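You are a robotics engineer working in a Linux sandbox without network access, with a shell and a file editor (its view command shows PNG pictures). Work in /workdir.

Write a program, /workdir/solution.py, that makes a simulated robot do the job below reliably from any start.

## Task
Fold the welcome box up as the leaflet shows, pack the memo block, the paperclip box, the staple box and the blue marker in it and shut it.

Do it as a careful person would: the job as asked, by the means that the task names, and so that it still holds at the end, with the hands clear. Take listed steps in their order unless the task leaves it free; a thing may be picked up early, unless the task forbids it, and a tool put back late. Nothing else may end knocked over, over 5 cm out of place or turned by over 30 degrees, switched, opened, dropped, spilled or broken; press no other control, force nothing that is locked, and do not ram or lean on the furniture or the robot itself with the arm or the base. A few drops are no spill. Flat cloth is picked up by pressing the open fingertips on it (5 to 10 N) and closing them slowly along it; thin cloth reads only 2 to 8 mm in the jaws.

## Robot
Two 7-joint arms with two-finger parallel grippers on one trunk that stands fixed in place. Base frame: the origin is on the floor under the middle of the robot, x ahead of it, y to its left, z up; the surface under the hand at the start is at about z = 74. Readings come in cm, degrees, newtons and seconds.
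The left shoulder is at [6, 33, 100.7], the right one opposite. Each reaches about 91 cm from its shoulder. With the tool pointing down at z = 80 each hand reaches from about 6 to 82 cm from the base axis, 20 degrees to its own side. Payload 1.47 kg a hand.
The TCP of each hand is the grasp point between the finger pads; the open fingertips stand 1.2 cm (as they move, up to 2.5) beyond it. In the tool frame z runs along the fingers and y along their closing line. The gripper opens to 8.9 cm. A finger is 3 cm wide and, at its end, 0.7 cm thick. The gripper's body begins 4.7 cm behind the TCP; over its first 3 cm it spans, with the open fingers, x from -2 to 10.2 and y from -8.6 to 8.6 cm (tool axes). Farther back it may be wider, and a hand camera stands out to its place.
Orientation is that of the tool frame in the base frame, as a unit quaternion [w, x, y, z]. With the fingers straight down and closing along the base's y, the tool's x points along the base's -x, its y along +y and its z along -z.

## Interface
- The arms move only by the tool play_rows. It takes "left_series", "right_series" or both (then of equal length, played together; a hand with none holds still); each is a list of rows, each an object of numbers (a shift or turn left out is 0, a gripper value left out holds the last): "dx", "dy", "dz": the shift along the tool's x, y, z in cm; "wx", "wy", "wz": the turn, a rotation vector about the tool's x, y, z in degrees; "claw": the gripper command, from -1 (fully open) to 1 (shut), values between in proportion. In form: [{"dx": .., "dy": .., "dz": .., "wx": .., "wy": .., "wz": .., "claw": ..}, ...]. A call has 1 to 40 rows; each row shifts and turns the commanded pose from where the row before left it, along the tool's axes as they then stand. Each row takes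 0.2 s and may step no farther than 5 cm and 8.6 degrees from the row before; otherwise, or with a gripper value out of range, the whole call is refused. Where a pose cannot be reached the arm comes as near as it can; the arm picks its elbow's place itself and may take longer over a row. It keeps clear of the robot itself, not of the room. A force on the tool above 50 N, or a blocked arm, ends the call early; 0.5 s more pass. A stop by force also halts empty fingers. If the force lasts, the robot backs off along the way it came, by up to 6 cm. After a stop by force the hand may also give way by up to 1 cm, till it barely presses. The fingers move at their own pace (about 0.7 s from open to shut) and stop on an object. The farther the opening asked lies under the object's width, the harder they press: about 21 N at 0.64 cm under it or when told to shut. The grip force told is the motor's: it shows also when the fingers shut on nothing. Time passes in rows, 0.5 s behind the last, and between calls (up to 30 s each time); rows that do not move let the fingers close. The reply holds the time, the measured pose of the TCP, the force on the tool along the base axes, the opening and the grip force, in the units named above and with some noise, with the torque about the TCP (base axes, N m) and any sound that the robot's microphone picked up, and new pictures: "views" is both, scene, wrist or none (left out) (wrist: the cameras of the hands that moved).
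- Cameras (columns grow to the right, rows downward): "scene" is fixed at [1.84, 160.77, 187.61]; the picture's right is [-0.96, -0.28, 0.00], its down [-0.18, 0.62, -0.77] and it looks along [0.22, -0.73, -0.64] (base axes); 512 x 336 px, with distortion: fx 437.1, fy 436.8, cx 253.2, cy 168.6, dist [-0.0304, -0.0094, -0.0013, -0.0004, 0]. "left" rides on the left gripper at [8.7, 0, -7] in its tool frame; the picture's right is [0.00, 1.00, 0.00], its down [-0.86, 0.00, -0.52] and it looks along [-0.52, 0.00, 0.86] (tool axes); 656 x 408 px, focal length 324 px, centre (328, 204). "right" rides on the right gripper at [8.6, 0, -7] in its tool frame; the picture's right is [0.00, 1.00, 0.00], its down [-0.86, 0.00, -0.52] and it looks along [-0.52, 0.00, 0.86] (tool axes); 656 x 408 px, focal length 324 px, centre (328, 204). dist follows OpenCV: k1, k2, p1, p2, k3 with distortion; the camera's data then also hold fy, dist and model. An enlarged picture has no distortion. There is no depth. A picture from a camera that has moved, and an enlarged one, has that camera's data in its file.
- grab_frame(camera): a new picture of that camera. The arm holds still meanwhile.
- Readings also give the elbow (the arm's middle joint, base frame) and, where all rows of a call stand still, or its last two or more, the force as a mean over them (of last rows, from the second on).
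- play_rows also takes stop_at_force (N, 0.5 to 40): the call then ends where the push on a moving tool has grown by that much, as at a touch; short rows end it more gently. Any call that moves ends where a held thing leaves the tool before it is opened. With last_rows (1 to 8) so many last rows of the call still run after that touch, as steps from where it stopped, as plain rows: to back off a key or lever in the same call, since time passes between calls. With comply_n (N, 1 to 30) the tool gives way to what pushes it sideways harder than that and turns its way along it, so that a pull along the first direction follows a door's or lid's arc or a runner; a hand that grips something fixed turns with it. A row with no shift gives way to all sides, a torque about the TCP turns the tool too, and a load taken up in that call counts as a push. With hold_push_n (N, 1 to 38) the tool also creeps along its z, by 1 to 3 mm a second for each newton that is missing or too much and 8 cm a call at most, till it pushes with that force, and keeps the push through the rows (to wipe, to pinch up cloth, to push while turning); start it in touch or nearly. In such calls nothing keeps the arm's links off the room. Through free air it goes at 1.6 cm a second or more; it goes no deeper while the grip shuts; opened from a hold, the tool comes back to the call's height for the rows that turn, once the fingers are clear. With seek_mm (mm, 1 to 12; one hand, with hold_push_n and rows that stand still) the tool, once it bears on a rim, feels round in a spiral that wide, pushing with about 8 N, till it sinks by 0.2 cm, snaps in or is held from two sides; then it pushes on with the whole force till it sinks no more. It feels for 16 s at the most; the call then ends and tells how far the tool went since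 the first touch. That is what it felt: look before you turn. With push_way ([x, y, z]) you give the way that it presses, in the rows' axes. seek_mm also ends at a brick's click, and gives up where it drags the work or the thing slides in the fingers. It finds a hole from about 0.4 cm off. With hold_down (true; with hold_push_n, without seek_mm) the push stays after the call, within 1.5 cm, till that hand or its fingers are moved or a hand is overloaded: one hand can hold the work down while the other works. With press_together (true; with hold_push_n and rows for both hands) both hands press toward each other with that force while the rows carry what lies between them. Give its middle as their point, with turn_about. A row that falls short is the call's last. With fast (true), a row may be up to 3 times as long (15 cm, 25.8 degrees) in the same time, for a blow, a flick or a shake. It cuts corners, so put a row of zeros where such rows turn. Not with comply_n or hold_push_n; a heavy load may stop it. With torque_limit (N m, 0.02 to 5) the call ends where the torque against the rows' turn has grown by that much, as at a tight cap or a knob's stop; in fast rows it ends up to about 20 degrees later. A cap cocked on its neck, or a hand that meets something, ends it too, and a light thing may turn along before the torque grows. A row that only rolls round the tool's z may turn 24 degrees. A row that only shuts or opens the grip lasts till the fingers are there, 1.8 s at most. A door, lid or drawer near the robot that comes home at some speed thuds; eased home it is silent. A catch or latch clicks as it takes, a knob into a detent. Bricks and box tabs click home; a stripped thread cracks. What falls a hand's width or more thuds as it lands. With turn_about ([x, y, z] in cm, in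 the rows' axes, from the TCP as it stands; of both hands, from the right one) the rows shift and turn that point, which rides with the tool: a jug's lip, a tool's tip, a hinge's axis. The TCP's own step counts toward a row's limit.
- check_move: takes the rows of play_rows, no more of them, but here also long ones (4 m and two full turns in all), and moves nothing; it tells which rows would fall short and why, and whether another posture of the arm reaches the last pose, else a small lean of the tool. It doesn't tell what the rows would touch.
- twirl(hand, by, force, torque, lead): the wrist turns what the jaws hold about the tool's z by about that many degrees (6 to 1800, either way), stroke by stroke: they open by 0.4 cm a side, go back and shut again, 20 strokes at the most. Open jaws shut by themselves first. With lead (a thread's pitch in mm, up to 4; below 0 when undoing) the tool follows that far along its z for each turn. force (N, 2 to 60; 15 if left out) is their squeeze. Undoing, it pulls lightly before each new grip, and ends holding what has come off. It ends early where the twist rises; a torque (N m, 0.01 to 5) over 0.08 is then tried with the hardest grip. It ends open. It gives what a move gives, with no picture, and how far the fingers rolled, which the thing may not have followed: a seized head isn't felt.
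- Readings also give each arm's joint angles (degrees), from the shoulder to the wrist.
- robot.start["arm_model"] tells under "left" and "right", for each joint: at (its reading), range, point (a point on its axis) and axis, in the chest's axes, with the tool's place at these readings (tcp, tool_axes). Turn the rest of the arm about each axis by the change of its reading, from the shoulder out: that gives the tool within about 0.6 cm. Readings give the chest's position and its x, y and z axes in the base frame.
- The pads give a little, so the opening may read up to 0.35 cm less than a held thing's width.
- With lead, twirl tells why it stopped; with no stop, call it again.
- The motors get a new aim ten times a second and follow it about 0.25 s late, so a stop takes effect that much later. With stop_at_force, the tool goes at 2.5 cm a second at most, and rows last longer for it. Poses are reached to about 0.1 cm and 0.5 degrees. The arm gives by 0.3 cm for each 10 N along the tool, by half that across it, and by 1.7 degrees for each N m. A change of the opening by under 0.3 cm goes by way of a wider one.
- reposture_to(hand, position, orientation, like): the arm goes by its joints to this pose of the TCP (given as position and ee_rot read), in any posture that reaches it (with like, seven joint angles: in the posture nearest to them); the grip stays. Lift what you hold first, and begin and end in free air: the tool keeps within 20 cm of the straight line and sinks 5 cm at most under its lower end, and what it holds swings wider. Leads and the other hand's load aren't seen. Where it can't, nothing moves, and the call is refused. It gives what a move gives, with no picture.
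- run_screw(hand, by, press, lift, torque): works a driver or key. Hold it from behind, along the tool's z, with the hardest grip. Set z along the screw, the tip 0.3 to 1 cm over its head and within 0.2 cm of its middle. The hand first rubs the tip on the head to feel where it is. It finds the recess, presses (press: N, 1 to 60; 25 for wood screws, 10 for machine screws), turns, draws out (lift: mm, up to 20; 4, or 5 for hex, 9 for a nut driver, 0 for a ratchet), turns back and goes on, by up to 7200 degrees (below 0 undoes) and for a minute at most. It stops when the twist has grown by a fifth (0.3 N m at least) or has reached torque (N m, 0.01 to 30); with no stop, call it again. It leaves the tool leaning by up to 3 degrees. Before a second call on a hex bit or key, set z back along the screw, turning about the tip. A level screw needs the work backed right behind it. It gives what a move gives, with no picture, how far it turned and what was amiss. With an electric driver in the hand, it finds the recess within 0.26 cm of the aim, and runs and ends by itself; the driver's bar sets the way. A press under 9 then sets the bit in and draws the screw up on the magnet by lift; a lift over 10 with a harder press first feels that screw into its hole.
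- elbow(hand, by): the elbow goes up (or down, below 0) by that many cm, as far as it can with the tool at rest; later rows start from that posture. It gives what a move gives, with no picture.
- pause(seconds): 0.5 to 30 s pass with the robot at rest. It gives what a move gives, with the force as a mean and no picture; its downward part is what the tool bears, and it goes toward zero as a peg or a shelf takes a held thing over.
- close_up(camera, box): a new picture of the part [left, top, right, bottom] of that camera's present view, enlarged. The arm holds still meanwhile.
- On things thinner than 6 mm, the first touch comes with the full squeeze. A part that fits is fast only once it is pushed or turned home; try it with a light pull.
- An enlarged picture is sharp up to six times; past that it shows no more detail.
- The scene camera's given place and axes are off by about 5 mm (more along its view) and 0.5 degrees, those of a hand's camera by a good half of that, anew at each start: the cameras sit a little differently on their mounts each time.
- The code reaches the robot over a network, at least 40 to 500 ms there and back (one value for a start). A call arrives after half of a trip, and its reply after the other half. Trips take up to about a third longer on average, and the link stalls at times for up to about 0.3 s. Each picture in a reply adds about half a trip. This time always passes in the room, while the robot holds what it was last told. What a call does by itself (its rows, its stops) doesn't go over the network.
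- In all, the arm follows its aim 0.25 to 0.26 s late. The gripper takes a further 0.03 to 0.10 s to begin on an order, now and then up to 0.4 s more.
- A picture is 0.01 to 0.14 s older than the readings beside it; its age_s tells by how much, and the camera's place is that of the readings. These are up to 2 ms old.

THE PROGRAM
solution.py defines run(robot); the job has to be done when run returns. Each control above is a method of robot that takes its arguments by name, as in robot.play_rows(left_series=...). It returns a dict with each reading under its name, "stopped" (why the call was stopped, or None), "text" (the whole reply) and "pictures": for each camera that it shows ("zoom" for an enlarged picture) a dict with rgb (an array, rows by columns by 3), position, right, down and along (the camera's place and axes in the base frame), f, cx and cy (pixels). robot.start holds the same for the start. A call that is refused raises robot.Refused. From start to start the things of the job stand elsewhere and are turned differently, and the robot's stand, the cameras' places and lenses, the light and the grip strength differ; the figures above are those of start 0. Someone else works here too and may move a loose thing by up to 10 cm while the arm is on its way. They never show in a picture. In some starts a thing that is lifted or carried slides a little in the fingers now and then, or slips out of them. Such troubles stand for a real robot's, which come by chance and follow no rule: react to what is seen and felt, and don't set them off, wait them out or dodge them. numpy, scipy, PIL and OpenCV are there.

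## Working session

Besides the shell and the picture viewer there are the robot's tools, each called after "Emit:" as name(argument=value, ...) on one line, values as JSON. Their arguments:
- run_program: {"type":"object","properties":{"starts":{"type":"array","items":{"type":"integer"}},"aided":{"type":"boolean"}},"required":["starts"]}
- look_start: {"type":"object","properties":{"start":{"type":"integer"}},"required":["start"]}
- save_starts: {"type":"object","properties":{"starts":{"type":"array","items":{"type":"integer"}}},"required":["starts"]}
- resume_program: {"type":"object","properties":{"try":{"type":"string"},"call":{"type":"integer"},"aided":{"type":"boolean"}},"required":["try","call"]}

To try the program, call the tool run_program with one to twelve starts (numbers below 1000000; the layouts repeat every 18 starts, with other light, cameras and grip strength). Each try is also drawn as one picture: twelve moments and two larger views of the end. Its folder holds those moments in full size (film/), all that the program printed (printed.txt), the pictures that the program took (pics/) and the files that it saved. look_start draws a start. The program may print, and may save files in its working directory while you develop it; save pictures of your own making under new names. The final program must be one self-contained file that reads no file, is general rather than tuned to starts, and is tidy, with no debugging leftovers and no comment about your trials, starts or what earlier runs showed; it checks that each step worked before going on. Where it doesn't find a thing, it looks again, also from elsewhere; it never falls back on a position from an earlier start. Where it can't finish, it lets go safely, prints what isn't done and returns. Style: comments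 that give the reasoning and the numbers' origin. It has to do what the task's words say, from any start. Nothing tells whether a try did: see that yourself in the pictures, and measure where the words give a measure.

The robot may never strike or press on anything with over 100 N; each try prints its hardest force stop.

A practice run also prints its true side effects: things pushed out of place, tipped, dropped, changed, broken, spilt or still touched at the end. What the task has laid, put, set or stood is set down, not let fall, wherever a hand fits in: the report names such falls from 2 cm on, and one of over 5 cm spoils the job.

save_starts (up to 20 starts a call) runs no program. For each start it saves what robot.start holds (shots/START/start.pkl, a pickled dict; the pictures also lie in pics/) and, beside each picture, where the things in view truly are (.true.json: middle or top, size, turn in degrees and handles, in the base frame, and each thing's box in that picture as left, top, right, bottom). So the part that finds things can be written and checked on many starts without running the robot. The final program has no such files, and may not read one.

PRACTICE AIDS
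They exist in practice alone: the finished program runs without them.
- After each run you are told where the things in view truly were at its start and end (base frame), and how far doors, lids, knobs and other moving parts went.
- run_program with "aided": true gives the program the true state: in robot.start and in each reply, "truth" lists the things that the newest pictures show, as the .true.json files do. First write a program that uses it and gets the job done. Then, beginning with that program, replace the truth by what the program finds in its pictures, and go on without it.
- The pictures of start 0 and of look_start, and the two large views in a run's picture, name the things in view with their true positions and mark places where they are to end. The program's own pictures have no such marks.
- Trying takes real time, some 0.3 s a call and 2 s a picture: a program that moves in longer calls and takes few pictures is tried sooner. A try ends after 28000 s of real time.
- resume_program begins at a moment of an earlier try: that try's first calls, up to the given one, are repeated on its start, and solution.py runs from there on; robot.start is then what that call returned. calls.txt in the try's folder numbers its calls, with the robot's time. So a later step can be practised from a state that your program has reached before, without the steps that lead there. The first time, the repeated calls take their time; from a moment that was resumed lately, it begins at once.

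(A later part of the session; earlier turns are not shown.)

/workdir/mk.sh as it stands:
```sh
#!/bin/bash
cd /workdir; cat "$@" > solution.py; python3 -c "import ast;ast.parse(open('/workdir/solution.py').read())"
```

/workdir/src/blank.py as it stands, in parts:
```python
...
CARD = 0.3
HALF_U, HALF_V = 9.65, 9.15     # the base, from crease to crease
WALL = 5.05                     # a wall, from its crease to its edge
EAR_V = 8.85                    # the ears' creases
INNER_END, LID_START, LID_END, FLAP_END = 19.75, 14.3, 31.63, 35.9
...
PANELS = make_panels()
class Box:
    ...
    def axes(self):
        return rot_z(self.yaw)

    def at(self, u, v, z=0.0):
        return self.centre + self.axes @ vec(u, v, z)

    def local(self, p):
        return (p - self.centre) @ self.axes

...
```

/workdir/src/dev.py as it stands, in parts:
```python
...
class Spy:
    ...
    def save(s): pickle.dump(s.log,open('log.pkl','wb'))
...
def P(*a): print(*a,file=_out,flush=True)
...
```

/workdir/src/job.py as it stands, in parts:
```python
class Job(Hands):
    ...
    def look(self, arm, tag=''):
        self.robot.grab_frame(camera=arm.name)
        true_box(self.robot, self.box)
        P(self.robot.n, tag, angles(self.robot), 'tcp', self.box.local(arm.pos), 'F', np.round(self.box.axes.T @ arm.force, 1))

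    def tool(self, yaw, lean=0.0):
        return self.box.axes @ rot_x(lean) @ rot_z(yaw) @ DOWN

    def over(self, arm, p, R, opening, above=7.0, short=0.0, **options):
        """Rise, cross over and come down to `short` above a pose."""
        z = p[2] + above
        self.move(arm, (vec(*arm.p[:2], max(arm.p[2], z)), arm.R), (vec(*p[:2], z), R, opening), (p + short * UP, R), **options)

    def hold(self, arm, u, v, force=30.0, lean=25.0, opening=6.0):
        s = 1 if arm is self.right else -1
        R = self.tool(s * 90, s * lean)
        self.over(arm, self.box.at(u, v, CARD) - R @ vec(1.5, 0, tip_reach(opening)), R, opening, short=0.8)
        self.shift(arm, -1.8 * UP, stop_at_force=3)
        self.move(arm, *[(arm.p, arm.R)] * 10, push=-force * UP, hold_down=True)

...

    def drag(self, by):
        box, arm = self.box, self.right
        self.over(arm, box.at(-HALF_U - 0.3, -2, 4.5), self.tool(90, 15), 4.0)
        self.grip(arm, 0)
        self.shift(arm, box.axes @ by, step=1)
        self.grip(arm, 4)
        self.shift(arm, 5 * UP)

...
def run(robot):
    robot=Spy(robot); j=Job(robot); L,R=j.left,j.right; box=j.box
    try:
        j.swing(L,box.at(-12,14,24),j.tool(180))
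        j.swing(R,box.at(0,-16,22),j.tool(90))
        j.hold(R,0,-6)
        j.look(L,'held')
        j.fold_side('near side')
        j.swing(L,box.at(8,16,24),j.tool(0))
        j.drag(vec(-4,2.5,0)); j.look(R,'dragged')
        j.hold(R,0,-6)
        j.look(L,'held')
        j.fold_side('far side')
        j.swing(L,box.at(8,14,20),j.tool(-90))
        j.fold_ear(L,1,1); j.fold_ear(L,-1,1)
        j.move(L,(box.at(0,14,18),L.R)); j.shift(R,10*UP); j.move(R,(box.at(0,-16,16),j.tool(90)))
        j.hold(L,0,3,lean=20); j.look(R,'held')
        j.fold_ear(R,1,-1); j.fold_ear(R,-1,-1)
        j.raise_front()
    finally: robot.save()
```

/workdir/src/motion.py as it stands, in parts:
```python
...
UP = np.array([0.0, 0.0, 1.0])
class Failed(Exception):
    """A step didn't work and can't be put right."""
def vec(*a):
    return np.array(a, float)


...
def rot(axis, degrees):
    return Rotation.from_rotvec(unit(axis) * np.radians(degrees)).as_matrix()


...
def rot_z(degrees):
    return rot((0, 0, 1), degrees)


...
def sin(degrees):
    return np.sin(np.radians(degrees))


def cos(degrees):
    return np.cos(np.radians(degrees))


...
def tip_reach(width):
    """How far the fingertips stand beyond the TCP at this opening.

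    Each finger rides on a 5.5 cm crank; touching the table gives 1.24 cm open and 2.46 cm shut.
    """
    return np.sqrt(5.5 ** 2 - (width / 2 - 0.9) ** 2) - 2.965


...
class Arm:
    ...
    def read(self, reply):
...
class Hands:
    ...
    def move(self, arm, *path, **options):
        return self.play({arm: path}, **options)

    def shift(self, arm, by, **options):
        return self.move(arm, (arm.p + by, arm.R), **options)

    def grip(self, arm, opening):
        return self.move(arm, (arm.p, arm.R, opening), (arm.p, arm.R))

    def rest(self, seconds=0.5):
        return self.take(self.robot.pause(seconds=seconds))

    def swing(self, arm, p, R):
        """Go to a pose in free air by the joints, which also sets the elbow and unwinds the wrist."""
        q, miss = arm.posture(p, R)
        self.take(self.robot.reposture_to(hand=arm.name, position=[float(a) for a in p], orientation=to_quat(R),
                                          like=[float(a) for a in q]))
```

```bash
cd /workdir && python3 - <<'E'
s=open('src/job.py').read()
a=s.index("    def hold(self"); b=s.index("    def drag(self")
s=s[:a]+'''    def press(self, arm, force, rows, **options):
        self.move(arm, *[(arm.p, arm.R)] * rows, push=force, **options)

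    def hold(self, arm, u, v, force=30.0, lean=25.0, opening=6.0, against=(0, 0, 0)):
        s = 1 if arm is self.right else -1
        R = self.tool(s * 90, s * lean)
        self.over(arm, self.box.at(u, v, CARD) - R @ vec(1.5, 0, tip_reach(opening)), R, opening, short=0.5)
        self.press(arm, -force * UP, 12, hold_down=True)
        self.brace(arm, force, against)

    def brace(self, arm, force, against):
        for _ in range(2):
            off = (arm.force - against) * vec(1, 1, 0)
            P('  brace', self.box.axes.T @ arm.force)
            if np.linalg.norm(off) < 2:
                break
            p = arm.p + 0.04 * off
            self.move(arm, (p, arm.R), *[(p, arm.R)] * 2, push=-force * UP, hold_down=True)
        P('  brace', self.box.axes.T @ arm.force)

    def lift_edge(self, arm, edge, inward, R0, opening, force):
        x = 1.5 * np.sign(inward @ R0[:, 0])
        along = np.cross(UP, inward)
        y = (opening / 2 + 0.3) * np.sign(along @ R0[:, 1])
        a, b = vec(x, -y, tip_reach(opening)), vec(x, y, tip_reach(opening))
        R = rot_z(5) @ R0
        self.over(arm, edge + R0 @ vec(0, -y, 0) - 0.7 * inward - R @ a, R, opening, short=0.4)
        self.press(arm, -3 * UP, 4)
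        p = arm.pos + 0.03 * UP + 0.4 * inward
        path = [(p, R)] * 6
        roll = np.degrees(0.98 / (opening + 0.6))
        for tip, axis, angle, rows in ((b, inward, -roll, 6), (a, UP, -11, 6), (b, inward, roll, 3), (b, UP, 6, 3)):
            for _ in range(rows):
                turn = rot(axis, angle / rows)
                p, R = p + R @ tip - turn @ R @ tip, turn @ R
                path.append((p, R))
        self.move(arm, *path, push=force * inward)
        return (a + b) / 2

    def fold_side(self, name):
        box, arm = self.box, self.left
        s = PANELS[name][2][0]
        inward = box.axes @ vec(-s, 0, 0)
        R0 = self.tool(90 - 90 * s)
        tip = self.lift_edge(arm, box.at(s * (HALF_U + WALL), 3.5), inward, R0, 6.0, 9)
        crease = arm.pos + arm.ori @ tip + WALL * inward
        crease[2] = box.centre[2] + CARD / 2
        self.look(arm, 'lifted'); P(box.local(crease), box.axes.T @ self.right.force)

        def pose(angle, lean):
            out, normal = -cos(angle) * inward + sin(angle) * UP, -sin(angle) * inward - cos(angle) * UP
            R = rot(np.cross(inward, UP), lean) @ R0
            if angle + lean < 90:
                p = crease + WALL * out + CARD / 2 * normal + np.interp(angle, (35, 60), (0.7, 1.2)) * R[:, 2]
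            else:
                p = crease + 3.9 * out + CARD / 2 * normal
            return p - R @ tip, R
        ahead = arm.p - arm.pos
        path = [pose(a, np.interp(a, (10, 22), (0, 16))) for a in range(10, 47, 3)]
        self.move(arm, *[(p + ahead, R) for p, R in path], push=9 * inward); self.look(arm, 'raised')
        path = [pose(a, np.interp(a, (70, 100), (16, 0))) for a in range(54, 146, 7)]
        self.move(arm, *path, pose(148, 0)); self.look(arm, 'over')
        for _ in range(2):
            off = arm.pos + arm.ori @ tip - crease
            angle = np.degrees(np.arctan2(off[2], -off @ inward)) + 2.2
            self.shift(arm, pose(146, 0)[0] - pose(angle, 0)[0])
        self.rest(18); self.look(arm, f'held {angle:.0f}')
        self.move(arm, *[pose(a, 0) for a in (135, 120, 105, 90)], (crease - 2.5 * inward + 4 * UP - R0 @ tip, R0))
        self.shift(arm, 6 * UP); self.look(arm, 'done')
        if box.angle[name] < 70: raise Failed(name)

'''+s[b:]
s=s.replace("j.hold(R,0,-6)\n        j.look(L,'held')\n        j.fold_side('near","j.hold(R,0,-6,36,against=box.axes@vec(5,0,0))\n        j.look(L,'held')\n        j.fold_side('near")
s=s.replace("j.hold(R,0,-6)\n","j.hold(R,0,-6,36,against=box.axes@vec(-5,0,0))\n")
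s=s.replace("    finally: robot","    except Failed as e: P('FAILED',e)\n    finally: robot")
open('src/job.py','w').write(s)
E
./mk.sh src/motion.py src/blank.py src/dev.py src/job.py
```

```text
(no output)
```

Emit:
run_program(starts=[6,17], aided=true)

```text
start 6: the program ran to its end; ended at 208 s after 110 calls; force stops 0; side effects: pack is still touched; picture: runs/020_start6/film.png
truly, at the start (base frame, cm): welcome box middle [45.5, 6.1, 74.1], turned 15.0 degrees; memo block middle [51.8, -34.4, 75.3], turned -83.0 degrees; welcome box inside top [45.5, 6.2, 74.3], turned 15.0 degrees; paperclip box middle [54.1, -24.9, 75.4], turned -167.0 degrees; staple box middle [46.7, -26.6, 75.3], turned -174.0 degrees; blue marker middle [53.6, -43.0, 75.3], turned 102.0 degrees; blue marker cap middle [48.9, -43.9, 75.3], turned 102.0 degrees; welcome box front wall middle [48.6, -5.3, 74.1], turned to -0.0 degrees (shut 90.0, open 0.0); welcome box wall top middle [49.3, -8.0, 74.1], turned to -0.0 degrees (shut 90.0, open 0.0); welcome box inner wall middle [50.0, -10.8, 74.1], turned to -0.0 degrees (shut 90.0, open 0.0); welcome box left front ear middle [36.8, -8.4, 74.1], turned to -0.0 degrees (shut 90.0, open 0.0); welcome box left side middle [33.7, 2.9, 74.1], turned to 0.0 degrees (shut 90.0, open 0.0); welcome box right front ear middle [60.4, -2.1, 74.1], turned to -0.0 degrees (shut 90.0, open 0.0); stationery tray middle [51.7, -33.9, 74.7], turned -171.0 degrees; blue plug middle [58.3, -52.8, 74.6], turned 0.0 degrees; welcome box right side middle [57.3, 9.2, 74.1], turned to 0.0 degrees (shut 90.0, open 0.0)
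truly, at the end (base frame, cm): welcome box middle [41.5, 7.6, 74.1], turned 14.0 degrees; memo block middle [51.8, -34.4, 75.3], turned -83.0 degrees; welcome box inside top [41.5, 7.7, 74.3], turned 14.0 degrees; paperclip box middle [54.1, -24.9, 75.4], turned -167.0 degrees; blue marker middle [53.6, -43.0, 75.3], turned 102.0 degrees; welcome box inner wall middle [45.7, -8.4, 76.5], turned to 3.0 degrees (shut 90.0, open 0.0); welcome box wall top middle [45.2, -6.5, 74.5], turned to 41.1 degrees (shut 90.0, open 0.0); welcome box right back ear middle [46.1, 17.6, 76.9], turned to 95.7 degrees (shut 90.0, open 0.0); welcome box left back ear middle [32.4, 14.1, 77.1], turned to 93.6 degrees (shut 90.0, open 0.0); welcome box back wall middle [38.6, 18.9, 74.1], turned to 0.2 degrees (shut 90.0, open 0.0); welcome box left side middle [31.8, 5.1, 76.7], turned to 82.1 degrees (shut 90.0, open 0.0); welcome box right side middle [51.0, 10.0, 76.7], turned to 86.4 degrees (shut 90.0, open 0.0); welcome box front wall middle [44.5, -3.8, 74.2], turned to 1.0 degrees (shut 90.0, open 0.0); welcome box left front ear middle [36.8, -2.5, 77.1], turned to 94.6 degrees (shut 90.0, open 0.0); welcome box right front ear middle [53.9, -1.4, 76.7], turned to 1.5 degrees (shut 90.0, open 0.0); welcome box lid middle [35.8, 29.8, 74.2], turned to -0.2 degrees (shut 90.0, open 0.0)
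truly, parts that move: welcome box front wall turns from 90 (shut) to 0 (open) degrees: -0 at the start, -0 to 2.3 on the way, 1 at the end; welcome box wall top turns from 90 (shut) to 0 (open) degrees: -0 at the start, -0 to 41.1 on the way, 41.1 at the end; welcome box inner wall turns from 90 (shut) to 0 (open) degrees: -0 at the start, -0 to 16.2 on the way, 3 at the end; welcome box left front ear turns from 90 (shut) to 0 (open) degrees: -0 at the start, -21.9 to 165.7 on the way, 94.6 at the end; welcome box left side turns from 90 (shut) to 0 (open) degrees: 0 at the start, 0 to 144 on the way, 82.1 at the end; welcome box right front ear turns from 90 (shut) to 0 (open) degrees: -0 at the start, -27.9 to 1.5 on the way, 1.5 at the end; welcome box right side turns from 90 (shut) to 0 (open) degrees: 0 at the start, 0 to 146.7 on the way, 86.4 at the end; welcome box left back ear turns from 90 (shut) to 0 (open) degrees: 0 at the start, -21.9 to 164.2 on the way, 93.6 at the end

start 17: the program ran to its end; ended at 234 s after 110 calls; force stops 0; side effects: pack is still touched; picture: runs/020_start17/film.png
truly, at the start (base frame, cm): welcome box middle [48.1, 29.4, 74.1], turned -7.0 degrees; memo block middle [47.8, -12.1, 75.3], turned -172.0 degrees; welcome box inside top [48.1, 29.6, 74.3], turned -7.0 degrees; paperclip box middle [57.4, -14.3, 75.4], turned 104.0 degrees; staple box middle [55.5, -6.9, 75.3], turned 97.0 degrees; blue marker middle [39.3, -14.0, 75.3], turned 13.0 degrees; welcome box front wall middle [46.7, 17.8, 74.1], turned to -0.0 degrees (shut 90.0, open 0.0); welcome box wall top middle [46.3, 14.9, 74.1], turned to -0.0 degrees (shut 90.0, open 0.0); welcome box left front ear middle [34.5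, 19.3, 74.1], turned to -0.0 degrees (shut 90.0, open 0.0); blue marker cap middle [38.3, -9.3, 75.3], turned 13.0 degrees; welcome box inner wall middle [45.9, 12.1, 74.1], turned to -0.0 degrees (shut 90.0, open 0.0); stationery tray middle [48.3, -12.0, 74.7], turned 100.0 degrees; welcome box left side middle [36.0, 31.0, 74.1], turned to 0.0 degrees (shut 90.0, open 0.0); welcome box right front ear middle [58.8, 16.2, 74.1], turned to -0.0 degrees (shut 90.0, open 0.0); welcome box right side middle [60.2, 27.9, 74.1], turned to 0.0 degrees (shut 90.0, open 0.0); welcome box back wall middle [49.6, 41.1, 74.1], turned to -0.0 degrees (shut 90.0, open 0.0)
truly, at the end (base frame, cm): welcome box middle [44.8, 32.6, 74.1], turned -7.0 degrees; memo block middle [47.8, -12.1, 75.3], turned -172.0 degrees; paperclip box middle [57.4, -14.3, 75.4], turned 104.0 degrees; staple box middle [55.5, -6.9, 75.3], turned 97.0 degrees; blue marker middle [39.3, -14.0, 75.3], turned 13.0 degrees; welcome box inner wall middle [43.2, 18.3, 80.4], turned to 1.2 degrees (shut 90.0, open 0.0); welcome box wall top middle [43.3, 19.7, 78.0], turned to 15.1 degrees (shut 90.0, open 0.0); welcome box left back ear middle [38.7, 42.0, 77.0], turned to 93.6 degrees (shut 90.0, open 0.0); welcome box back wall middle [46.2, 44.3, 74.2], turned to 0.2 degrees (shut 90.0, open 0.0); welcome box right back ear middle [53.2, 40.3, 77.2], turned to 95.2 degrees (shut 90.0, open 0.0); welcome box front wall middle [43.6, 21.7, 75.9], turned to 43.4 degrees (shut 90.0, open 0.0); welcome box left side middle [34.9, 33.8, 76.7], turned to 83.5 degrees (shut 90.0, open 0.0); welcome box right side middle [54.9, 31.5, 76.7], turned to 77.9 degrees (shut 90.0, open 0.0); welcome box left front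 ear middle [36.8, 24.9, 77.0], turned to 94.5 degrees (shut 90.0, open 0.0); welcome box right front ear middle [54.5, 19.8, 76.5], turned to -17.4 degrees (shut 90.0, open 0.0); welcome box lid middle [47.4, 55.4, 74.2], turned to -0.2 degrees (shut 90.0, open 0.0)
truly, parts that move: welcome box front wall turns from 90 (shut) to 0 (open) degrees: -0 at the start, -0 to 87.6 on the way, 43.4 at the end; welcome box wall top turns from 90 (shut) to 0 (open) degrees: -0 at the start, -0 to 35.5 on the way, 15.1 at the end; welcome box left front ear turns from 90 (shut) to 0 (open) degrees: -0 at the start, -23 to 165.7 on the way, 94.5 at the end; welcome box inner wall turns from 90 (shut) to 0 (open) degrees: -0 at the start, -0 to 12.3 on the way, 1.2 at the end; welcome box left side turns from 90 (shut) to 0 (open) degrees: 0 at the start, 0 to 144.4 on the way, 83.5 at the end; welcome box right front ear turns from 90 (shut) to 0 (open) degrees: -0 at the start, -27.9 to 0.1 on the way, -17.4 at the end; welcome box right side turns from 90 (shut) to 0 (open) degrees: 0 at the start, 0 to 146.5 on the way, 77.9 at the end; welcome box back wall turns from 90 (shut) to 0 (open) degrees: -0 at the start, -0.1 to 0.8 on the way, 0.2 at the end
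```

```bash
cd /workdir; for d in $(ls -d runs/*|tail -2); do echo $d; cat $d/out.txt; done
```

```text
runs/020_start17
  brace [-4.56 -9.3  26.37]
  brace [-2.84 -5.54 34.47]
  brace [-0.57 -1.13 33.91]
7 held  box[48.3, 29.7, 74.1],-7.0,0 tcp [-12.21  13.65  24.03] F [-0.4 -0.2 -0.3]
11 lifted NS=6 box[48.4, 29.7, 74.1],-7.0,0 tcp [-16.18   3.53   2.11] F [-7.4 -0.2  6.3]
[-9.71  3.52  0.15] [-1.26 -2.07 34.5 ]
13 raised NS=33 box[48.5, 29.7, 74.1],-7.0,0 tcp [-15.78   3.5    3.85] F [-10.7  -0.2   1.3]
15 over NS=140 NBE=-12 NFE=-12 box[48.5, 29.7, 74.1],-7.0,0 tcp [-7.9   3.59  5.08] F [-7.6  2.   6.8]
19 held 145 NS=144 NBE=-23 NFE=-23 box[48.5, 29.7, 74.1],-7.0,0 tcp [-7.64  3.62  4.85] F [-6.6  0.3  5.5]
22 done NS=86 NFE=-10 NBE=-10 box[48.5, 29.7, 74.1],-7.0,0 tcp [-13.83   3.74  12.3 ] F [-0.4 -1.   0.2]
   ! 24 stopped in row 3 (right hand): the held thing left the tool; the commanded pose is now the measured one
30 dragged NS=86 NFE=-10 NBE=-10 box[44.4, 32.6, 74.2],-7.0,0 tcp [-9.75 -1.95  8.84] F [-0.1 -0.4 -0.4]
  brace [-4.52 -9.35 25.34]
  brace [-5.23 -7.12 34.16]
  brace [-4.11 -1.76 34.09]
35 held NS=86 NFE=-10 NBE=-10 box[44.6, 32.9, 74.1],-7.0,0 tcp [12.22 13.27 24.04] F [-0.   0.  -0.1]
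39 lifted FS=12 NS=86 NFE=-10 NBE=-10 box[44.6, 32.9, 74.1],-7.0,0 tcp [16.04  3.52  2.36] F [ 9.2  0.7 -3.5]
[9.58 3.52 0.15] [-4.88 -2.11 34.4 ]
41 raised FS=43 NS=86 NFE=-10 box[44.6, 32.9, 74.1],-7.0,0 tcp [15.19  3.54  4.31] F [ 6.9  0.  -0.1]
43 over FS=139 FBE=-8 FFE=-8 NS=86 NFE=-10 NBE=-10 box[44.6, 32.9, 74.1],-7.0,0 tcp [8.19 3.51 4.95] F [ 6.9 -0.8  6.5]
47 held 143 FS=146 FBE=-28 FFE=-28 NS=86 NFE=-10 NBE=-10 box[44.6, 32.9, 74.1],-7.0,0 tcp [7.83 3.52 4.53] F [ 6.5 -0.7  7.7]
50 done FS=87 NS=86 FFE=-13 NFE=-10 FBE=-13 box[44.6, 32.9, 74.1],-7.0,0 tcp [13.17  3.35 11.9 ] F [-0.3  1.   0. ]
53 at ear FBE=-13 FS=87 NS=86 NFE=-10 box[44.6, 32.9, 74.1],-7.0,0 tcp [16.11 12.46  4.65] F [0.6 0.4 0.5]
55 ear 140 FBE=141 FS=85 NS=86 NFE=-10 box[44.6, 33.0, 74.1],-7.0,0 tcp [10.55  7.41  4.63] F [-0.4  0.9 -0.5]
58 squeezed 1.47 FBE=165 FS=86 NS=86 NFE=-10 box[44.6, 33.0, 74.1],-7.0,0 tcp [9.33 6.36 5.  ] F [-0.3 -0.1 -0.5]
61 ear done FBE=95 FS=81 NS=86 NFE=-10 box[44.6, 33.0, 74.1],-7.0,0 tcp [10.31 11.9   9.64] F [ 0.2 -0.5  0.1]
63 at ear NBE=-10 FS=81 NS=86 NFE=-10 FBE=95 box[44.6, 33.0, 74.1],-7.0,0 tcp [-15.92  12.38   4.61] F [-0.1  0.3 -0.2]
65 ear 140 NBE=141 NS=86 FS=81 NFE=-10 FBE=95 box[44.6, 33.0, 74.1],-7.0,0 tcp [-10.51   7.26   4.66] F [-0.1  0.3  0.5]
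68 squeezed 1.47 NBE=163 NS=88 FS=81 NFE=-10 FBE=95 box[44.6, 33.0, 74.1],-7.0,0 tcp [-9.22  6.54  5.06] F [ 0.1 -0.2 -0.5]
71 ear done NBE=94 FS=81 NS=83 NFE=-10 FBE=95 box[44.6, 33.0, 74.1],-7.0,0 tcp [-10.57  11.78   9.57] F [0.4 0.2 1. ]
   ! 73 stopped in row 3 (right hand): the held thing left the tool; the commanded pose is now the measured one
  brace [-7.66 -3.97 25.51]
  brace [-4.7  -1.88 28.87]
  brace [-2.73 -1.71 28.66]
80 held NBE=94 FBE=95 NS=83 FS=81 NFE=-10 FFE=-13 box[44.6, 32.4, 74.1],-7.0,0 tcp [ -0.23 -15.49  16.04] F [-0.1  0.  -0. ]
   * 81  as far as the arm can: row 6 (row 6: the arm is stretched; short by 2.5 cm and 0.0 degrees) right joints allow a turn about the tool's z of: [30.0, -320.0] che
82 at ear FFE=-13 NBE=94 FBE=95 NS=83 FS=81 NFE=-10 box[44.6, 32.4, 74.1],-7.0,0 tcp [ 13.86 -12.87  10.49] F [-0.5 -0.1 -0.8]
   * 83 s far as the arm can: row 13 (row 13: the arm is stretched; short by 0.4 cm and 0.0 degrees) right joints allow a turn about the tool's z of: [30.0, -330.0] che
84 ear 140 FFE=-14 NBE=94 FS=79 FBE=95 NS=83 NFE=-10 box[44.6, 32.4, 74.1],-7.0,0 tcp [ 9.32 -9.04  4.52] F [ 0.7 -0.4 -0.2]
   * 85  as far as the arm can: row 1 (row 1: the arm is stretched; short by 0.4 cm and 0.0 degrees) right joints allow a turn about the tool's z of: [30.0, -330.0] che
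87 squeezed 5.68 FFE=-14 NBE=94 FS=79 FBE=95 NS=83 NFE=-10 box[44.6, 32.4, 74.1],-7.0,0 tcp [ 9.32 -9.02  4.53] F [ 0.1  0.2 -0.1]
   * 88  as far as the arm can: row 1 (row 1: the arm is stretched; short by 2.0 cm and 0.0 degrees) right joints allow a turn about the tool's z of: [30.0, -330.0] che
90 ear done FFE=-14 NBE=94 FBE=95 NS=83 FS=79 NFE=-10 box[44.6, 32.4, 74.1],-7.0,0 tcp [ 9.04 -9.32  9.49] F [ 0.1 -0.2  0.9]
92 at ear NFE=-10 NBE=94 FBE=95 NS=83 FS=79 box[44.6, 32.4, 74.1],-7.0,0 tcp [-15.92 -12.56   4.64] F [ 0.   1.6 -0.3]
94 ear 140 NFE=145 NS=84 NBE=94 FBE=95 FS=79 box[44.7, 32.4, 74.1],-7.0,0 tcp [-10.68  -7.06   4.44] F [ 0.  -1.2  0.7]
97 squeezed 1.36 NFE=166 NS=87 NBE=94 FBE=95 FS=79 box[44.7, 32.4, 74.1],-7.0,0 tcp [-9.36 -6.58  5.11] F [-0.2  0.2 -0.2]
100 ear done NFE=95 NBE=94 FBE=95 NS=84 FS=79 box[44.7, 32.4, 74.1],-7.0,0 tcp [-10.38 -11.85   9.53] F [-0.2  0.2 -0.1]
104 lifted IW=1 WT=2 NBE=94 FBE=95 FW=3 NS=84 FS=79 NFE=94 FFE=-14 box[44.7, 32.4, 74.1],-7.0,0 tcp [ -0.12 -21.21   2.44] F [-0.4 -1.9  0.1]
106 front a IW=12 WT=14 NBE=94 FW=15 FBE=95 NS=84 FS=79 NFE=94 FFE=-14 box[44.8, 32.6, 74.1],-7.0,0 tcp [ -0.03 -19.91   4.52] F [-0.2 -4.6  0. ]
108 front up IW=8 WT=33 FW=88 NBE=94 BW=1 NFE=94 FBE=95 NS=84 FS=71 FFE=-22 box[44.8, 32.6, 74.2],-7.0,1 tcp [ -0.1  -10.23   9.02] F [-0.5 -6.4  2.6]
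110 front free IW=1 WT=15 NBE=94 FBE=95 FW=44 NS=84 FS=78 NFE=94 FFE=-17 box[44.8, 32.6, 74.1],-7.0,0 tcp [ -0.39 -18.08   8.64] F [0.1 0.5 1. ]
runs/020_start6
  brace [-9.05 -3.22 27.99]
  brace [-5.6  -1.63 34.37]
  brace [-2.14  0.22 33.85]
7 held  box[45.6, 6.1, 74.1],15.0,0 tcp [-12.15  14.06  24.04] F [-0.3 -0.1 -0.1]
11 lifted NS=6 box[45.8, 6.1, 74.1],14.0,0 tcp [-16.22   3.25   2.15] F [-8.1 -0.8  4.9]
[-9.74  3.37  0.15] [-2.94  0.63 35.2 ]
13 raised NS=36 box[46.0, 6.2, 74.1],14.0,0 tcp [-15.74   3.37   4.06] F [-8.7  1.2  0.9]
15 over NS=139 NBE=-7 NFE=-7 box[46.0, 6.2, 74.1],14.0,0 tcp [-8.26  3.3   4.93] F [-6.7  0.4  5.8]
19 held 145 NS=144 NBE=-22 NFE=-22 box[46.1, 6.2, 74.1],14.0,0 tcp [-8.08  3.3   4.64] F [-6.5  0.4  6.5]
22 done NS=86 NFE=-9 NBE=-9 box[46.1, 6.2, 74.1],14.0,0 tcp [-13.92   3.16  12.25] F [0.3 0.1 0.5]
   ! 24 stopped in row 3 (right hand): the held thing left the tool; the commanded pose is now the measured one
30 dragged NS=86 NFE=-9 NBE=-9 box[41.3, 7.4, 74.2],14.0,0 tcp [-9.64 -1.88  9.42] F [-0.4  0.2 -1. ]
  brace [-7.65 -3.69 29.01]
  brace [-8.1  -1.87 35.62]
  brace [-6.13 -0.55 35.1 ]
35 held NS=86 NFE=-9 NBE=-9 box[41.4, 7.4, 74.1],14.0,0 tcp [12.31 13.68 24.03] F [ 0.1 -0.6 -0.1]
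39 lifted FS=10 NS=86 NFE=-9 NBE=-9 box[41.3, 7.4, 74.1],14.0,0 tcp [16.12  3.68  2.21] F [ 8.9 -0.6 -2.7]
[9.66 3.68 0.15] [-6.74 -0.17 36.2 ]
41 raised FS=44 NS=86 NFE=-9 NBE=-9 box[41.3, 7.4, 74.1],14.0,0 tcp [15.15  3.72  4.33] F [ 5.8 -0.2  0.1]
43 over FS=139 FBE=-8 FFE=-8 NS=86 NFE=-9 NBE=-9 box[41.3, 7.4, 74.1],14.0,0 tcp [8.17 3.6  5.01] F [8.2 1.6 5. ]
47 held 143 FS=147 FBE=-28 FFE=-28 NS=86 NFE=-9 NBE=-9 box[41.3, 7.4, 74.1],14.0,0 tcp [7.82 3.56 4.57] F [7.  1.9 7.8]
50 done FS=88 NS=86 FFE=-13 NFE=-9 FBE=-13 NBE=-9 box[41.3, 7.4, 74.1],14.0,0 tcp [13.28  3.51 11.85] F [ 0.8  1.1 -0.6]
53 at ear FBE=-13 FS=88 NS=86 FFE=-13 NFE=-9 box[41.3, 7.4, 74.1],14.0,0 tcp [15.97 12.54  4.58] F [-0.3 -0.1 -0.4]
55 ear 140 FBE=142 FS=85 NS=86 FFE=-13 NFE=-9 box[41.3, 7.4, 74.1],14.0,0 tcp [10.41  7.24  4.62] F [-0.6  0.5  0.5]
58 squeezed 1.53 FBE=166 FS=85 NS=86 FFE=-13 NFE=-9 box[41.4, 7.4, 74.1],14.0,0 tcp [9.44 6.51 5.06] F [0.2 0.3 0.5]
61 ear done FBE=96 FS=82 NS=86 FFE=-13 NFE=-9 box[41.4, 7.4, 74.1],14.0,0 tcp [10.35 11.89  9.63] F [-0.5  0.4  0.8]
63 at ear NBE=-9 FS=82 NS=86 FFE=-13 NFE=-9 FBE=96 box[41.4, 7.4, 74.1],14.0,0 tcp [-15.95  12.11   4.79] F [-0.3  0.8 -0.4]
65 ear 140 NBE=137 NS=84 FS=82 FFE=-13 NFE=-9 FBE=96 box[41.4, 7.4, 74.1],14.0,0 tcp [-10.54   7.69   4.66] F [-0.   0.4  0.5]
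68 squeezed 1.44 NBE=164 NS=88 FS=82 FFE=-13 NFE=-9 FBE=96 box[41.4, 7.5, 74.1],14.0,0 tcp [-9.26  6.23  5.1 ] F [ 0.2 -0.  -0.6]
71 ear done NBE=94 FS=82 NS=82 FFE=-13 NFE=-9 box[41.4, 7.5, 74.1],14.0,0 tcp [-10.49  11.89   9.67] F [-0.2  0.   1. ]
   ! 73 stopped in row 2 (right hand): the held thing left the tool; the commanded pose is now the measured one
  brace [-4.96  4.79 25.62]
  brace [-3.66  2.8  28.1 ]
  brace [-3.52  2.32 30.12]
80 held NBE=94 FBE=96 NS=82 FS=82 NFE=-9 FFE=-13 box[41.4, 7.4, 74.1],14.0,0 tcp [  0.08 -15.78  16.  ] F [-0.2 -0.1  0.1]
82 at ear FFE=-14 NBE=94 FBE=96 NS=82 FS=72 box[41.4, 7.4, 74.1],14.0,0 tcp [ 16.18 -12.79   5.48] F [-0.4 -2.5  9.2]
84 ear 140 FFE=2 FS=88 FBE=96 NBE=94 NS=82 NFE=-9 box[41.5, 7.4, 74.1],14.0,0 tcp [10.02 -7.15  3.96] F [ 0.   0.6 -0.5]
87 squeezed 1.48 FFE=2 FS=88 FBE=96 NBE=94 NS=82 NFE=-9 box[41.5, 7.4, 74.1],14.0,0 tcp [ 9.4  -6.47  5.16] F [0.1 0.  0. ]
90 ear done FFE=2 FBE=96 NBE=94 FS=88 NS=82 NFE=-9 box[41.5, 7.4, 74.1],14.0,0 tcp [ 10.51 -11.93   9.52] F [-0.4  0.4  0.5]
92 at ear NFE=-9 FBE=96 NBE=94 FS=88 NS=82 FFE=2 box[41.5, 7.4, 74.1],14.0,0 tcp [-16.16 -12.37   4.81] F [-0.9  0.2 -0.9]
94 ear 140 NFE=140 NS=85 FBE=96 NBE=94 FS=88 FFE=2 box[41.5, 7.4, 74.1],14.0,0 tcp [-10.46  -7.42   4.63] F [0.7 0.6 0.1]
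97 squeezed 1.37 NFE=166 NS=88 NBE=94 FBE=96 FS=88 FFE=2 box[41.5, 7.4, 74.1],14.0,0 tcp [-9.21 -6.45  5.11] F [-0.5 -0.1  0.2]
100 ear done NFE=95 FBE=96 NBE=94 FS=88 NS=82 FFE=2 box[41.5, 7.4, 74.1],14.0,0 tcp [-10.39 -11.67   9.78] F [0.5 1.5 0.3]
104 lifted IW=1 WT=1 FBE=96 NBE=94 FW=1 NS=82 FS=87 NFE=95 FFE=2 box[41.5, 7.4, 74.1],14.0,0 tcp [ -0.1  -21.23   2.41] F [ 0.6 -2.7  4.2]
106 front a IW=16 WT=30 FW=2 FBE=96 NBE=94 NS=82 FS=86 NFE=95 FFE=2 box[41.5, 7.6, 74.1],14.0,0 tcp [ -0.15 -19.93   4.37] F [ 0.1 -5.2  1. ]
108 front up FW=1 IW=3 NFE=95 FBE=96 NBE=94 WT=41 NS=82 FS=86 FFE=2 box[41.5, 7.6, 74.1],14.0,0 tcp [ -0.07 -10.07   9.22] F [-0.3  0.1  0.9]
110 front free IW=3 WT=41 FBE=96 NBE=94 NS=82 FS=86 FW=1 NFE=95 FFE=2 box[41.5, 7.6, 74.1],14.0,0 tcp [  0.12 -18.07   9.15] F [ 0.4  0.5 -0.3]
```

```bash
cd /workdir && python3 - <<'E'
s=open('src/job.py').read()
a=s.index("    def lift_edge(self"); 
s=s[:a]+'''    def raise_panel(self, arm, edge, inward, R0, length, opening, force, until):
        """Returns crease, tip, pose function"""
        x = 1.5 * np.sign(inward @ R0[:, 0])
        y = (opening / 2 + 0.3) * np.sign(np.cross(UP, inward) @ R0[:, 1])
        a, b = vec(x, -y, tip_reach(opening)), vec(x, y, tip_reach(opening))
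        tip = (a + b) / 2
        R = rot_z(5) @ R0
        self.over(arm, edge + R0 @ vec(0, -y, 0) - 0.7 * inward - R @ a, R, opening, short=0.4)
        self.press(arm, -3 * UP, 4)
        table = arm.pos[2]
        self.move(arm, *[(arm.pos + 0.03 * UP + 0.4 * inward, R)] * 7, push=force * inward)
        P('  contact', arm.pos[2] - table, self.box.axes.T @ arm.force)
        p = arm.p + (table + 0.03 - arm.pos[2] + 0.04 * max(0, arm.force[2])) * UP
        p[2] = arm.p[2] + (table + 0.03 - arm.pos[2]) + 0.015 * arm.force[2]
        path = [(p, R)]
        roll = np.degrees(0.98 / (opening + 0.6))
        for pivot, axis, angle, rows in ((b, inward, -roll, 6), (a, UP, -11, 6), (b, inward, roll, 3), (b, UP, 6, 3)):
            for _ in range(rows):
                turn = rot(axis, angle / rows)
                p, R = p + R @ pivot - turn @ R @ pivot, turn @ R
                path.append((p, R))
        self.move(arm, *path, push=force * inward)
        crease = arm.pos + arm.ori @ tip + length * inward
        crease[2] = self.box.centre[2] + CARD / 2
        self.look(arm, 'lifted')

        def pose(angle, lean, reach=None):
            out, normal = -cos(angle) * inward + sin(angle) * UP, -sin(angle) * inward - cos(angle) * UP
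            R = rot(np.cross(inward, UP), lean) @ R0
            p = crease + (reach or length) * out + CARD / 2 * normal
            if not reach:
                p += np.interp(angle, (35, 60), (0.7, 1.2)) * R[:, 2]
            return p - R @ tip, R
        ahead = (arm.p - arm.pos) @ inward * inward
        first = np.degrees(0.9 / length)
        angles = np.linspace(first, until, 14)
        path = [pose(a, np.interp(length * sin(a), (0.9, 1.9), (0, 16))) for a in angles]
        self.move(arm, *[(p + ahead, R) for p, R in path], push=force * inward); self.look(arm, 'raised')
        return crease, tip, pose

    def fold_side(self, name):
        box, arm = self.box, self.left
        s = PANELS[name][2][0]
        inward = box.axes @ vec(-s, 0, 0)
        R0 = self.tool(90 - 90 * s)
        crease, tip, pose = self.raise_panel(arm, box.at(s * (HALF_U + WALL), 3.5), inward, R0, WALL, 6.0, 9, 46)
        path = [pose(a, 16) for a in (54, 61, 68)] + [pose(a, np.interp(a, (75, 100), (16, 0)), 3.9) for a in range(75, 146, 7)]
        self.move(arm, *path, pose(150, 0, 3.9))
        for _ in range(2):
            off = arm.pos + arm.ori @ tip - crease
            angle = np.degrees(np.arctan2(off[2], -off @ inward)) + 2.2
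            self.shift(arm, 1.5 * (pose(147, 0, 3.9)[0] - pose(angle, 0, 3.9)[0]))
        self.rest(18); self.look(arm, f'held {angle:.0f}')
        self.move(arm, *[pose(a, 0, 3.9) for a in (135, 120, 105, 90)], (crease - 2.5 * inward + 4 * UP - R0 @ tip, R0))
        self.shift(arm, 6 * UP); self.look(arm, 'done')
        if box.angle[name] < 70: raise Failed(name)

    def drag(self, by):
        box, arm = self.box, self.right
        self.over(arm, box.at(-HALF_U - 0.3, -2, 4.5), self.tool(90, 15), 4.0)
        self.grip(arm, 0)
        self.shift(arm, box.axes @ by, step=1)
        self.grip(arm, 4)
        self.shift(arm, 5 * UP)

    def fold_ear(self, arm, su, sv):
        box, wide = self.box, 7.0
        R = self.tool(-90 * sv, -25 * sv)
        inner = np.sign(-su * box.axes[:, 0] @ R[:, 1])

        def corner(u, v, opening):
            """The leading corner of the inner finger's pad, from the ear's crease (outward positive)."""
            p = box.at(su * (HALF_U + 0.2 + u), sv * (EAR_V + v), 3.2)
            return p - R @ vec(-1.5, inner * opening / 2, tip_reach(opening)), R, opening

        def pose(angle, opening):
            thick = np.interp(angle, (60, 90), (0.9, 0))
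            return corner(-4.0 * sin(angle) + 0.15 * cos(angle) + thick, 4.0 * cos(angle) + 0.15 * sin(angle), opening)
        self.over(arm, *corner(4.0, 3.5, 0.0), above=5)
        self.move(arm, *[pose(a, np.interp(a, (0, 50), (0, wide))) for a in range(0, 141, 10)])
        end = 1.75
        self.move(arm, *[corner(0.15 - end, -4.0, end)] * 4, step=0.5)
        self.rest(2); self.look(arm, f'squeezed {arm.width}')
        self.grip(arm, wide)
        self.move(arm, corner(-0.25 - wide, -4.0, wide), step=0.7); self.look(arm, 'nudged')
        self.move(arm, corner(1.0 - wide, -4.0, wide), corner(1.0 - wide, -4.0, wide), step=0.7)
        self.shift(arm, 5 * UP); self.look(arm, 'ear done')

    def raise_front(self):
        box, arm = self.box, self.right
        inward, R0 = box.axes[:, 1], self.tool(90)
        crease, tip, pose = self.raise_panel(arm, box.at(0, -INNER_END), inward, R0, 10.5, 4.5, 3.5, 45)
        self.move(arm, *[pose(a, 16) for a in (50, 55, 60, 65, 70)], *[pose(a, 16, 8.5) for a in (76, 82, 88, 94)]); self.look(arm, 'front up')
        self.rest(5)
        self.shift(arm, -10 * inward, step=1.5); self.look(arm, 'front free')

    def roll_front(self, yaw=180):
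        box, arm = self.box, self.right
        inner = np.sign(box.axes[:, 1] @ self.tool(yaw)[:, 1])

        def corner(v, z, lean, opening):
            R = self.tool(yaw, lean)
            return box.at(0, v, z) - R @ vec(0, inner * opening / 2, tip_reach(opening)), R, opening
        self.move(arm, corner(-19, 15, 15, 0), corner(-19, 7, 15, 0))
        self.move(arm, corner(-15, 8, 15, 0), corner(-12, 9, 15, 0), corner(-9.6, 9.3, 15, 0), step=0.8); self.look(arm, 'upright')
        for a in (20, 40, 60, 75, 90, 105, 120, 135, 150, 165, 180):
            top = min(a, 90)
            hinge = vec(0, -HALF_V + 0.7 * sin(top), 5.2 + 0.7 * cos(top))
            p = hinge + 3.6 * vec(0, sin(a), cos(a)) + 0.15 * vec(0, -cos(a), sin(a))
            lean = np.interp(a, (0, 90, 165), (15, 22, 0))
            v = p[1] - np.interp(a, (60, 90), (0.6, 0))
            opening = np.interp(a, (20, 60), (0, 6)) if a < 90 else (v + 9.3) * cos(lean) + np.interp(a, (90, 135), (1.2, 0))
            self.move(arm, corner(v, p[2], lean, opening), step=0.4, turn=3); self.look(arm, f'roll {a} w={arm.width}')
        self.grip(arm, 0); self.look(arm, f'squeezed {arm.width}')
        self.grip(arm, 4); self.shift(arm, 6 * UP); self.look(arm, 'rolled')

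STAGE=int(open('/dev/null').read() or STAGE0)
def run(robot):
    robot=Spy(robot); j=Job(robot); L,R=j.left,j.right; box=j.box
    L.opening,R.opening=L.width,R.width
    try:
      if STAGE<=0:
        j.swing(L,box.at(-12,14,24),j.tool(180))
        j.swing(R,box.at(0,-16,22),j.tool(90))
        j.hold(R,0,-6,36,against=box.axes@vec(5,0,0))
        j.look(L,'held')
        j.fold_side('near side')
        j.swing(L,box.at(8,16,24),j.tool(0))
        j.drag(vec(-4,2.5,0)); j.look(R,'dragged')
        j.hold(R,0,-6,36,against=box.axes@vec(-5,0,0))
        j.look(L,'held')
        j.fold_side('far side')
      if STAGE<=1:
        j.swing(L,box.at(8,14,20),j.tool(-90))
        j.fold_ear(L,1,1); j.fold_ear(L,-1,1)
        j.move(L,(box.at(0,14,18),L.R)); j.shift(R,10*UP); j.move(R,(box.at(0,-16,16),j.tool(90)))
        j.hold(L,0,3,20,lean=20); j.look(R,'held')
        j.fold_ear(R,1,-1); j.fold_ear(R,-1,-1)
      if STAGE<=2:
        j.raise_front()
      if STAGE<=3:
        j.roll_front()
    except Failed as e: P('FAILED',e)
    finally: robot.save()
'''
s=s.replace("STAGE=int(open('/dev/null').read() or STAGE0)\n","")
s=s.replace("            P('  brace', self.box.axes.T @ arm.force)\n","").replace("0.04 * off","0.08 * off")
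open('src/job.py','w').write(s)
E
cat > mk.sh <<'E'
#!/bin/bash
# mk.sh STAGE : dev build
cd /workdir; (cat src/motion.py src/blank.py src/dev.py; echo "STAGE=${1:-0}"; cat src/job.py) > solution.py; python3 -c "import ast;ast.parse(open('/workdir/solution.py').read())"
E
./mk.sh 1
```

```text
(no output)
```

Emit:
resume_program(try="020_start6", call=50, aided=true)

```text
start 6: the program ran to its end; ended at 249 s after 95 calls; force stops 0; side effects: pack is still touched; picture: runs/021_start6/film.png
truly, at the start (base frame, cm): welcome box middle [45.5, 6.1, 74.1], turned 15.0 degrees; memo block middle [51.8, -34.4, 75.3], turned -83.0 degrees; welcome box inside top [45.5, 6.2, 74.3], turned 15.0 degrees; paperclip box middle [54.1, -24.9, 75.4], turned -167.0 degrees; staple box middle [46.7, -26.6, 75.3], turned -174.0 degrees; blue marker middle [53.6, -43.0, 75.3], turned 102.0 degrees; blue marker cap middle [48.9, -43.9, 75.3], turned 102.0 degrees; welcome box front wall middle [48.6, -5.3, 74.1], turned to -0.0 degrees (shut 90.0, open 0.0); welcome box wall top middle [49.3, -8.0, 74.1], turned to -0.0 degrees (shut 90.0, open 0.0); welcome box inner wall middle [50.0, -10.8, 74.1], turned to -0.0 degrees (shut 90.0, open 0.0); welcome box left front ear middle [36.8, -8.4, 74.1], turned to -0.0 degrees (shut 90.0, open 0.0); welcome box left side middle [33.7, 2.9, 74.1], turned to 0.0 degrees (shut 90.0, open 0.0); welcome box right front ear middle [60.4, -2.1, 74.1], turned to -0.0 degrees (shut 90.0, open 0.0); stationery tray middle [51.7, -33.9, 74.7], turned -171.0 degrees; blue plug middle [58.3, -52.8, 74.6], turned 0.0 degrees; welcome box right side middle [57.3, 9.2, 74.1], turned to 0.0 degrees (shut 90.0,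 open 0.0)
truly, at the end (base frame, cm): welcome box middle [41.5, 7.6, 74.1], turned 14.0 degrees; memo block middle [51.8, -34.4, 75.3], turned -83.0 degrees; welcome box inside top [41.4, 7.7, 74.3], turned 14.0 degrees; paperclip box middle [54.1, -24.9, 75.4], turned -167.0 degrees; staple box middle [46.7, -26.6, 75.3], turned -174.0 degrees; blue marker middle [53.6, -43.0, 75.3], turned 102.0 degrees; welcome box inner wall middle [44.0, -2.2, 80.4], turned to 34.2 degrees (shut 90.0, open 0.0); welcome box wall top middle [44.5, -4.2, 78.5], turned to 55.6 degrees (shut 90.0, open 0.0); welcome box front wall middle [44.2, -2.8, 76.2], turned to 52.1 degrees (shut 90.0, open 0.0); welcome box right back ear middle [46.0, 17.7, 76.8], turned to 91.5 degrees (shut 90.0, open 0.0); welcome box back wall middle [38.6, 18.9, 74.1], turned to 0.1 degrees (shut 90.0, open 0.0); welcome box left front ear middle [37.0, -2.7, 76.9], turned to 89.0 degrees (shut 90.0, open 0.0); welcome box right side middle [50.9, 10.0, 76.7], turned to 88.1 degrees (shut 90.0, open 0.0); welcome box left side middle [32.0, 5.1, 76.7], turned to 86.2 degrees (shut 90.0, open 0.0); welcome box right front ear middle [50.3, 0.7, 76.8], turned to 88.9 degrees (shut 90.0, open 0.0); welcome box left back ear middle [28.7, 16.3, 76.7], turned to -8.2 degrees (shut 90.0, open 0.0)
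truly, parts that move: welcome box front wall turns from 90 (shut) to 0 (open) degrees: -0 at the start, -0 to 90.6 on the way, 52.1 at the end; welcome box wall top turns from 90 (shut) to 0 (open) degrees: -0 at the start, -0 to 97.9 on the way, 55.6 at the end; welcome box inner wall turns from 90 (shut) to 0 (open) degrees: -0 at the start, -0 to 63.7 on the way, 34.2 at the end; welcome box left front ear turns from 90 (shut) to 0 (open) degrees: -0 at the start, -21.9 to 163.2 on the way, 89 at the end; welcome box left side turns from 90 (shut) to 0 (open) degrees: 0 at the start, 0 to 144 on the way, 86.2 at the end; welcome box right front ear turns from 90 (shut) to 0 (open) degrees: -0 at the start, -27.9 to 158.8 on the way, 88.9 at the end; welcome box right side turns from 90 (shut) to 0 (open) degrees: 0 at the start, 0 to 146.7 on the way, 88.1 at the end; welcome box left back ear turns from 90 (shut) to 0 (open) degrees: 0 at the start, -21.9 to 0 on the way, -8.2 at the end
```

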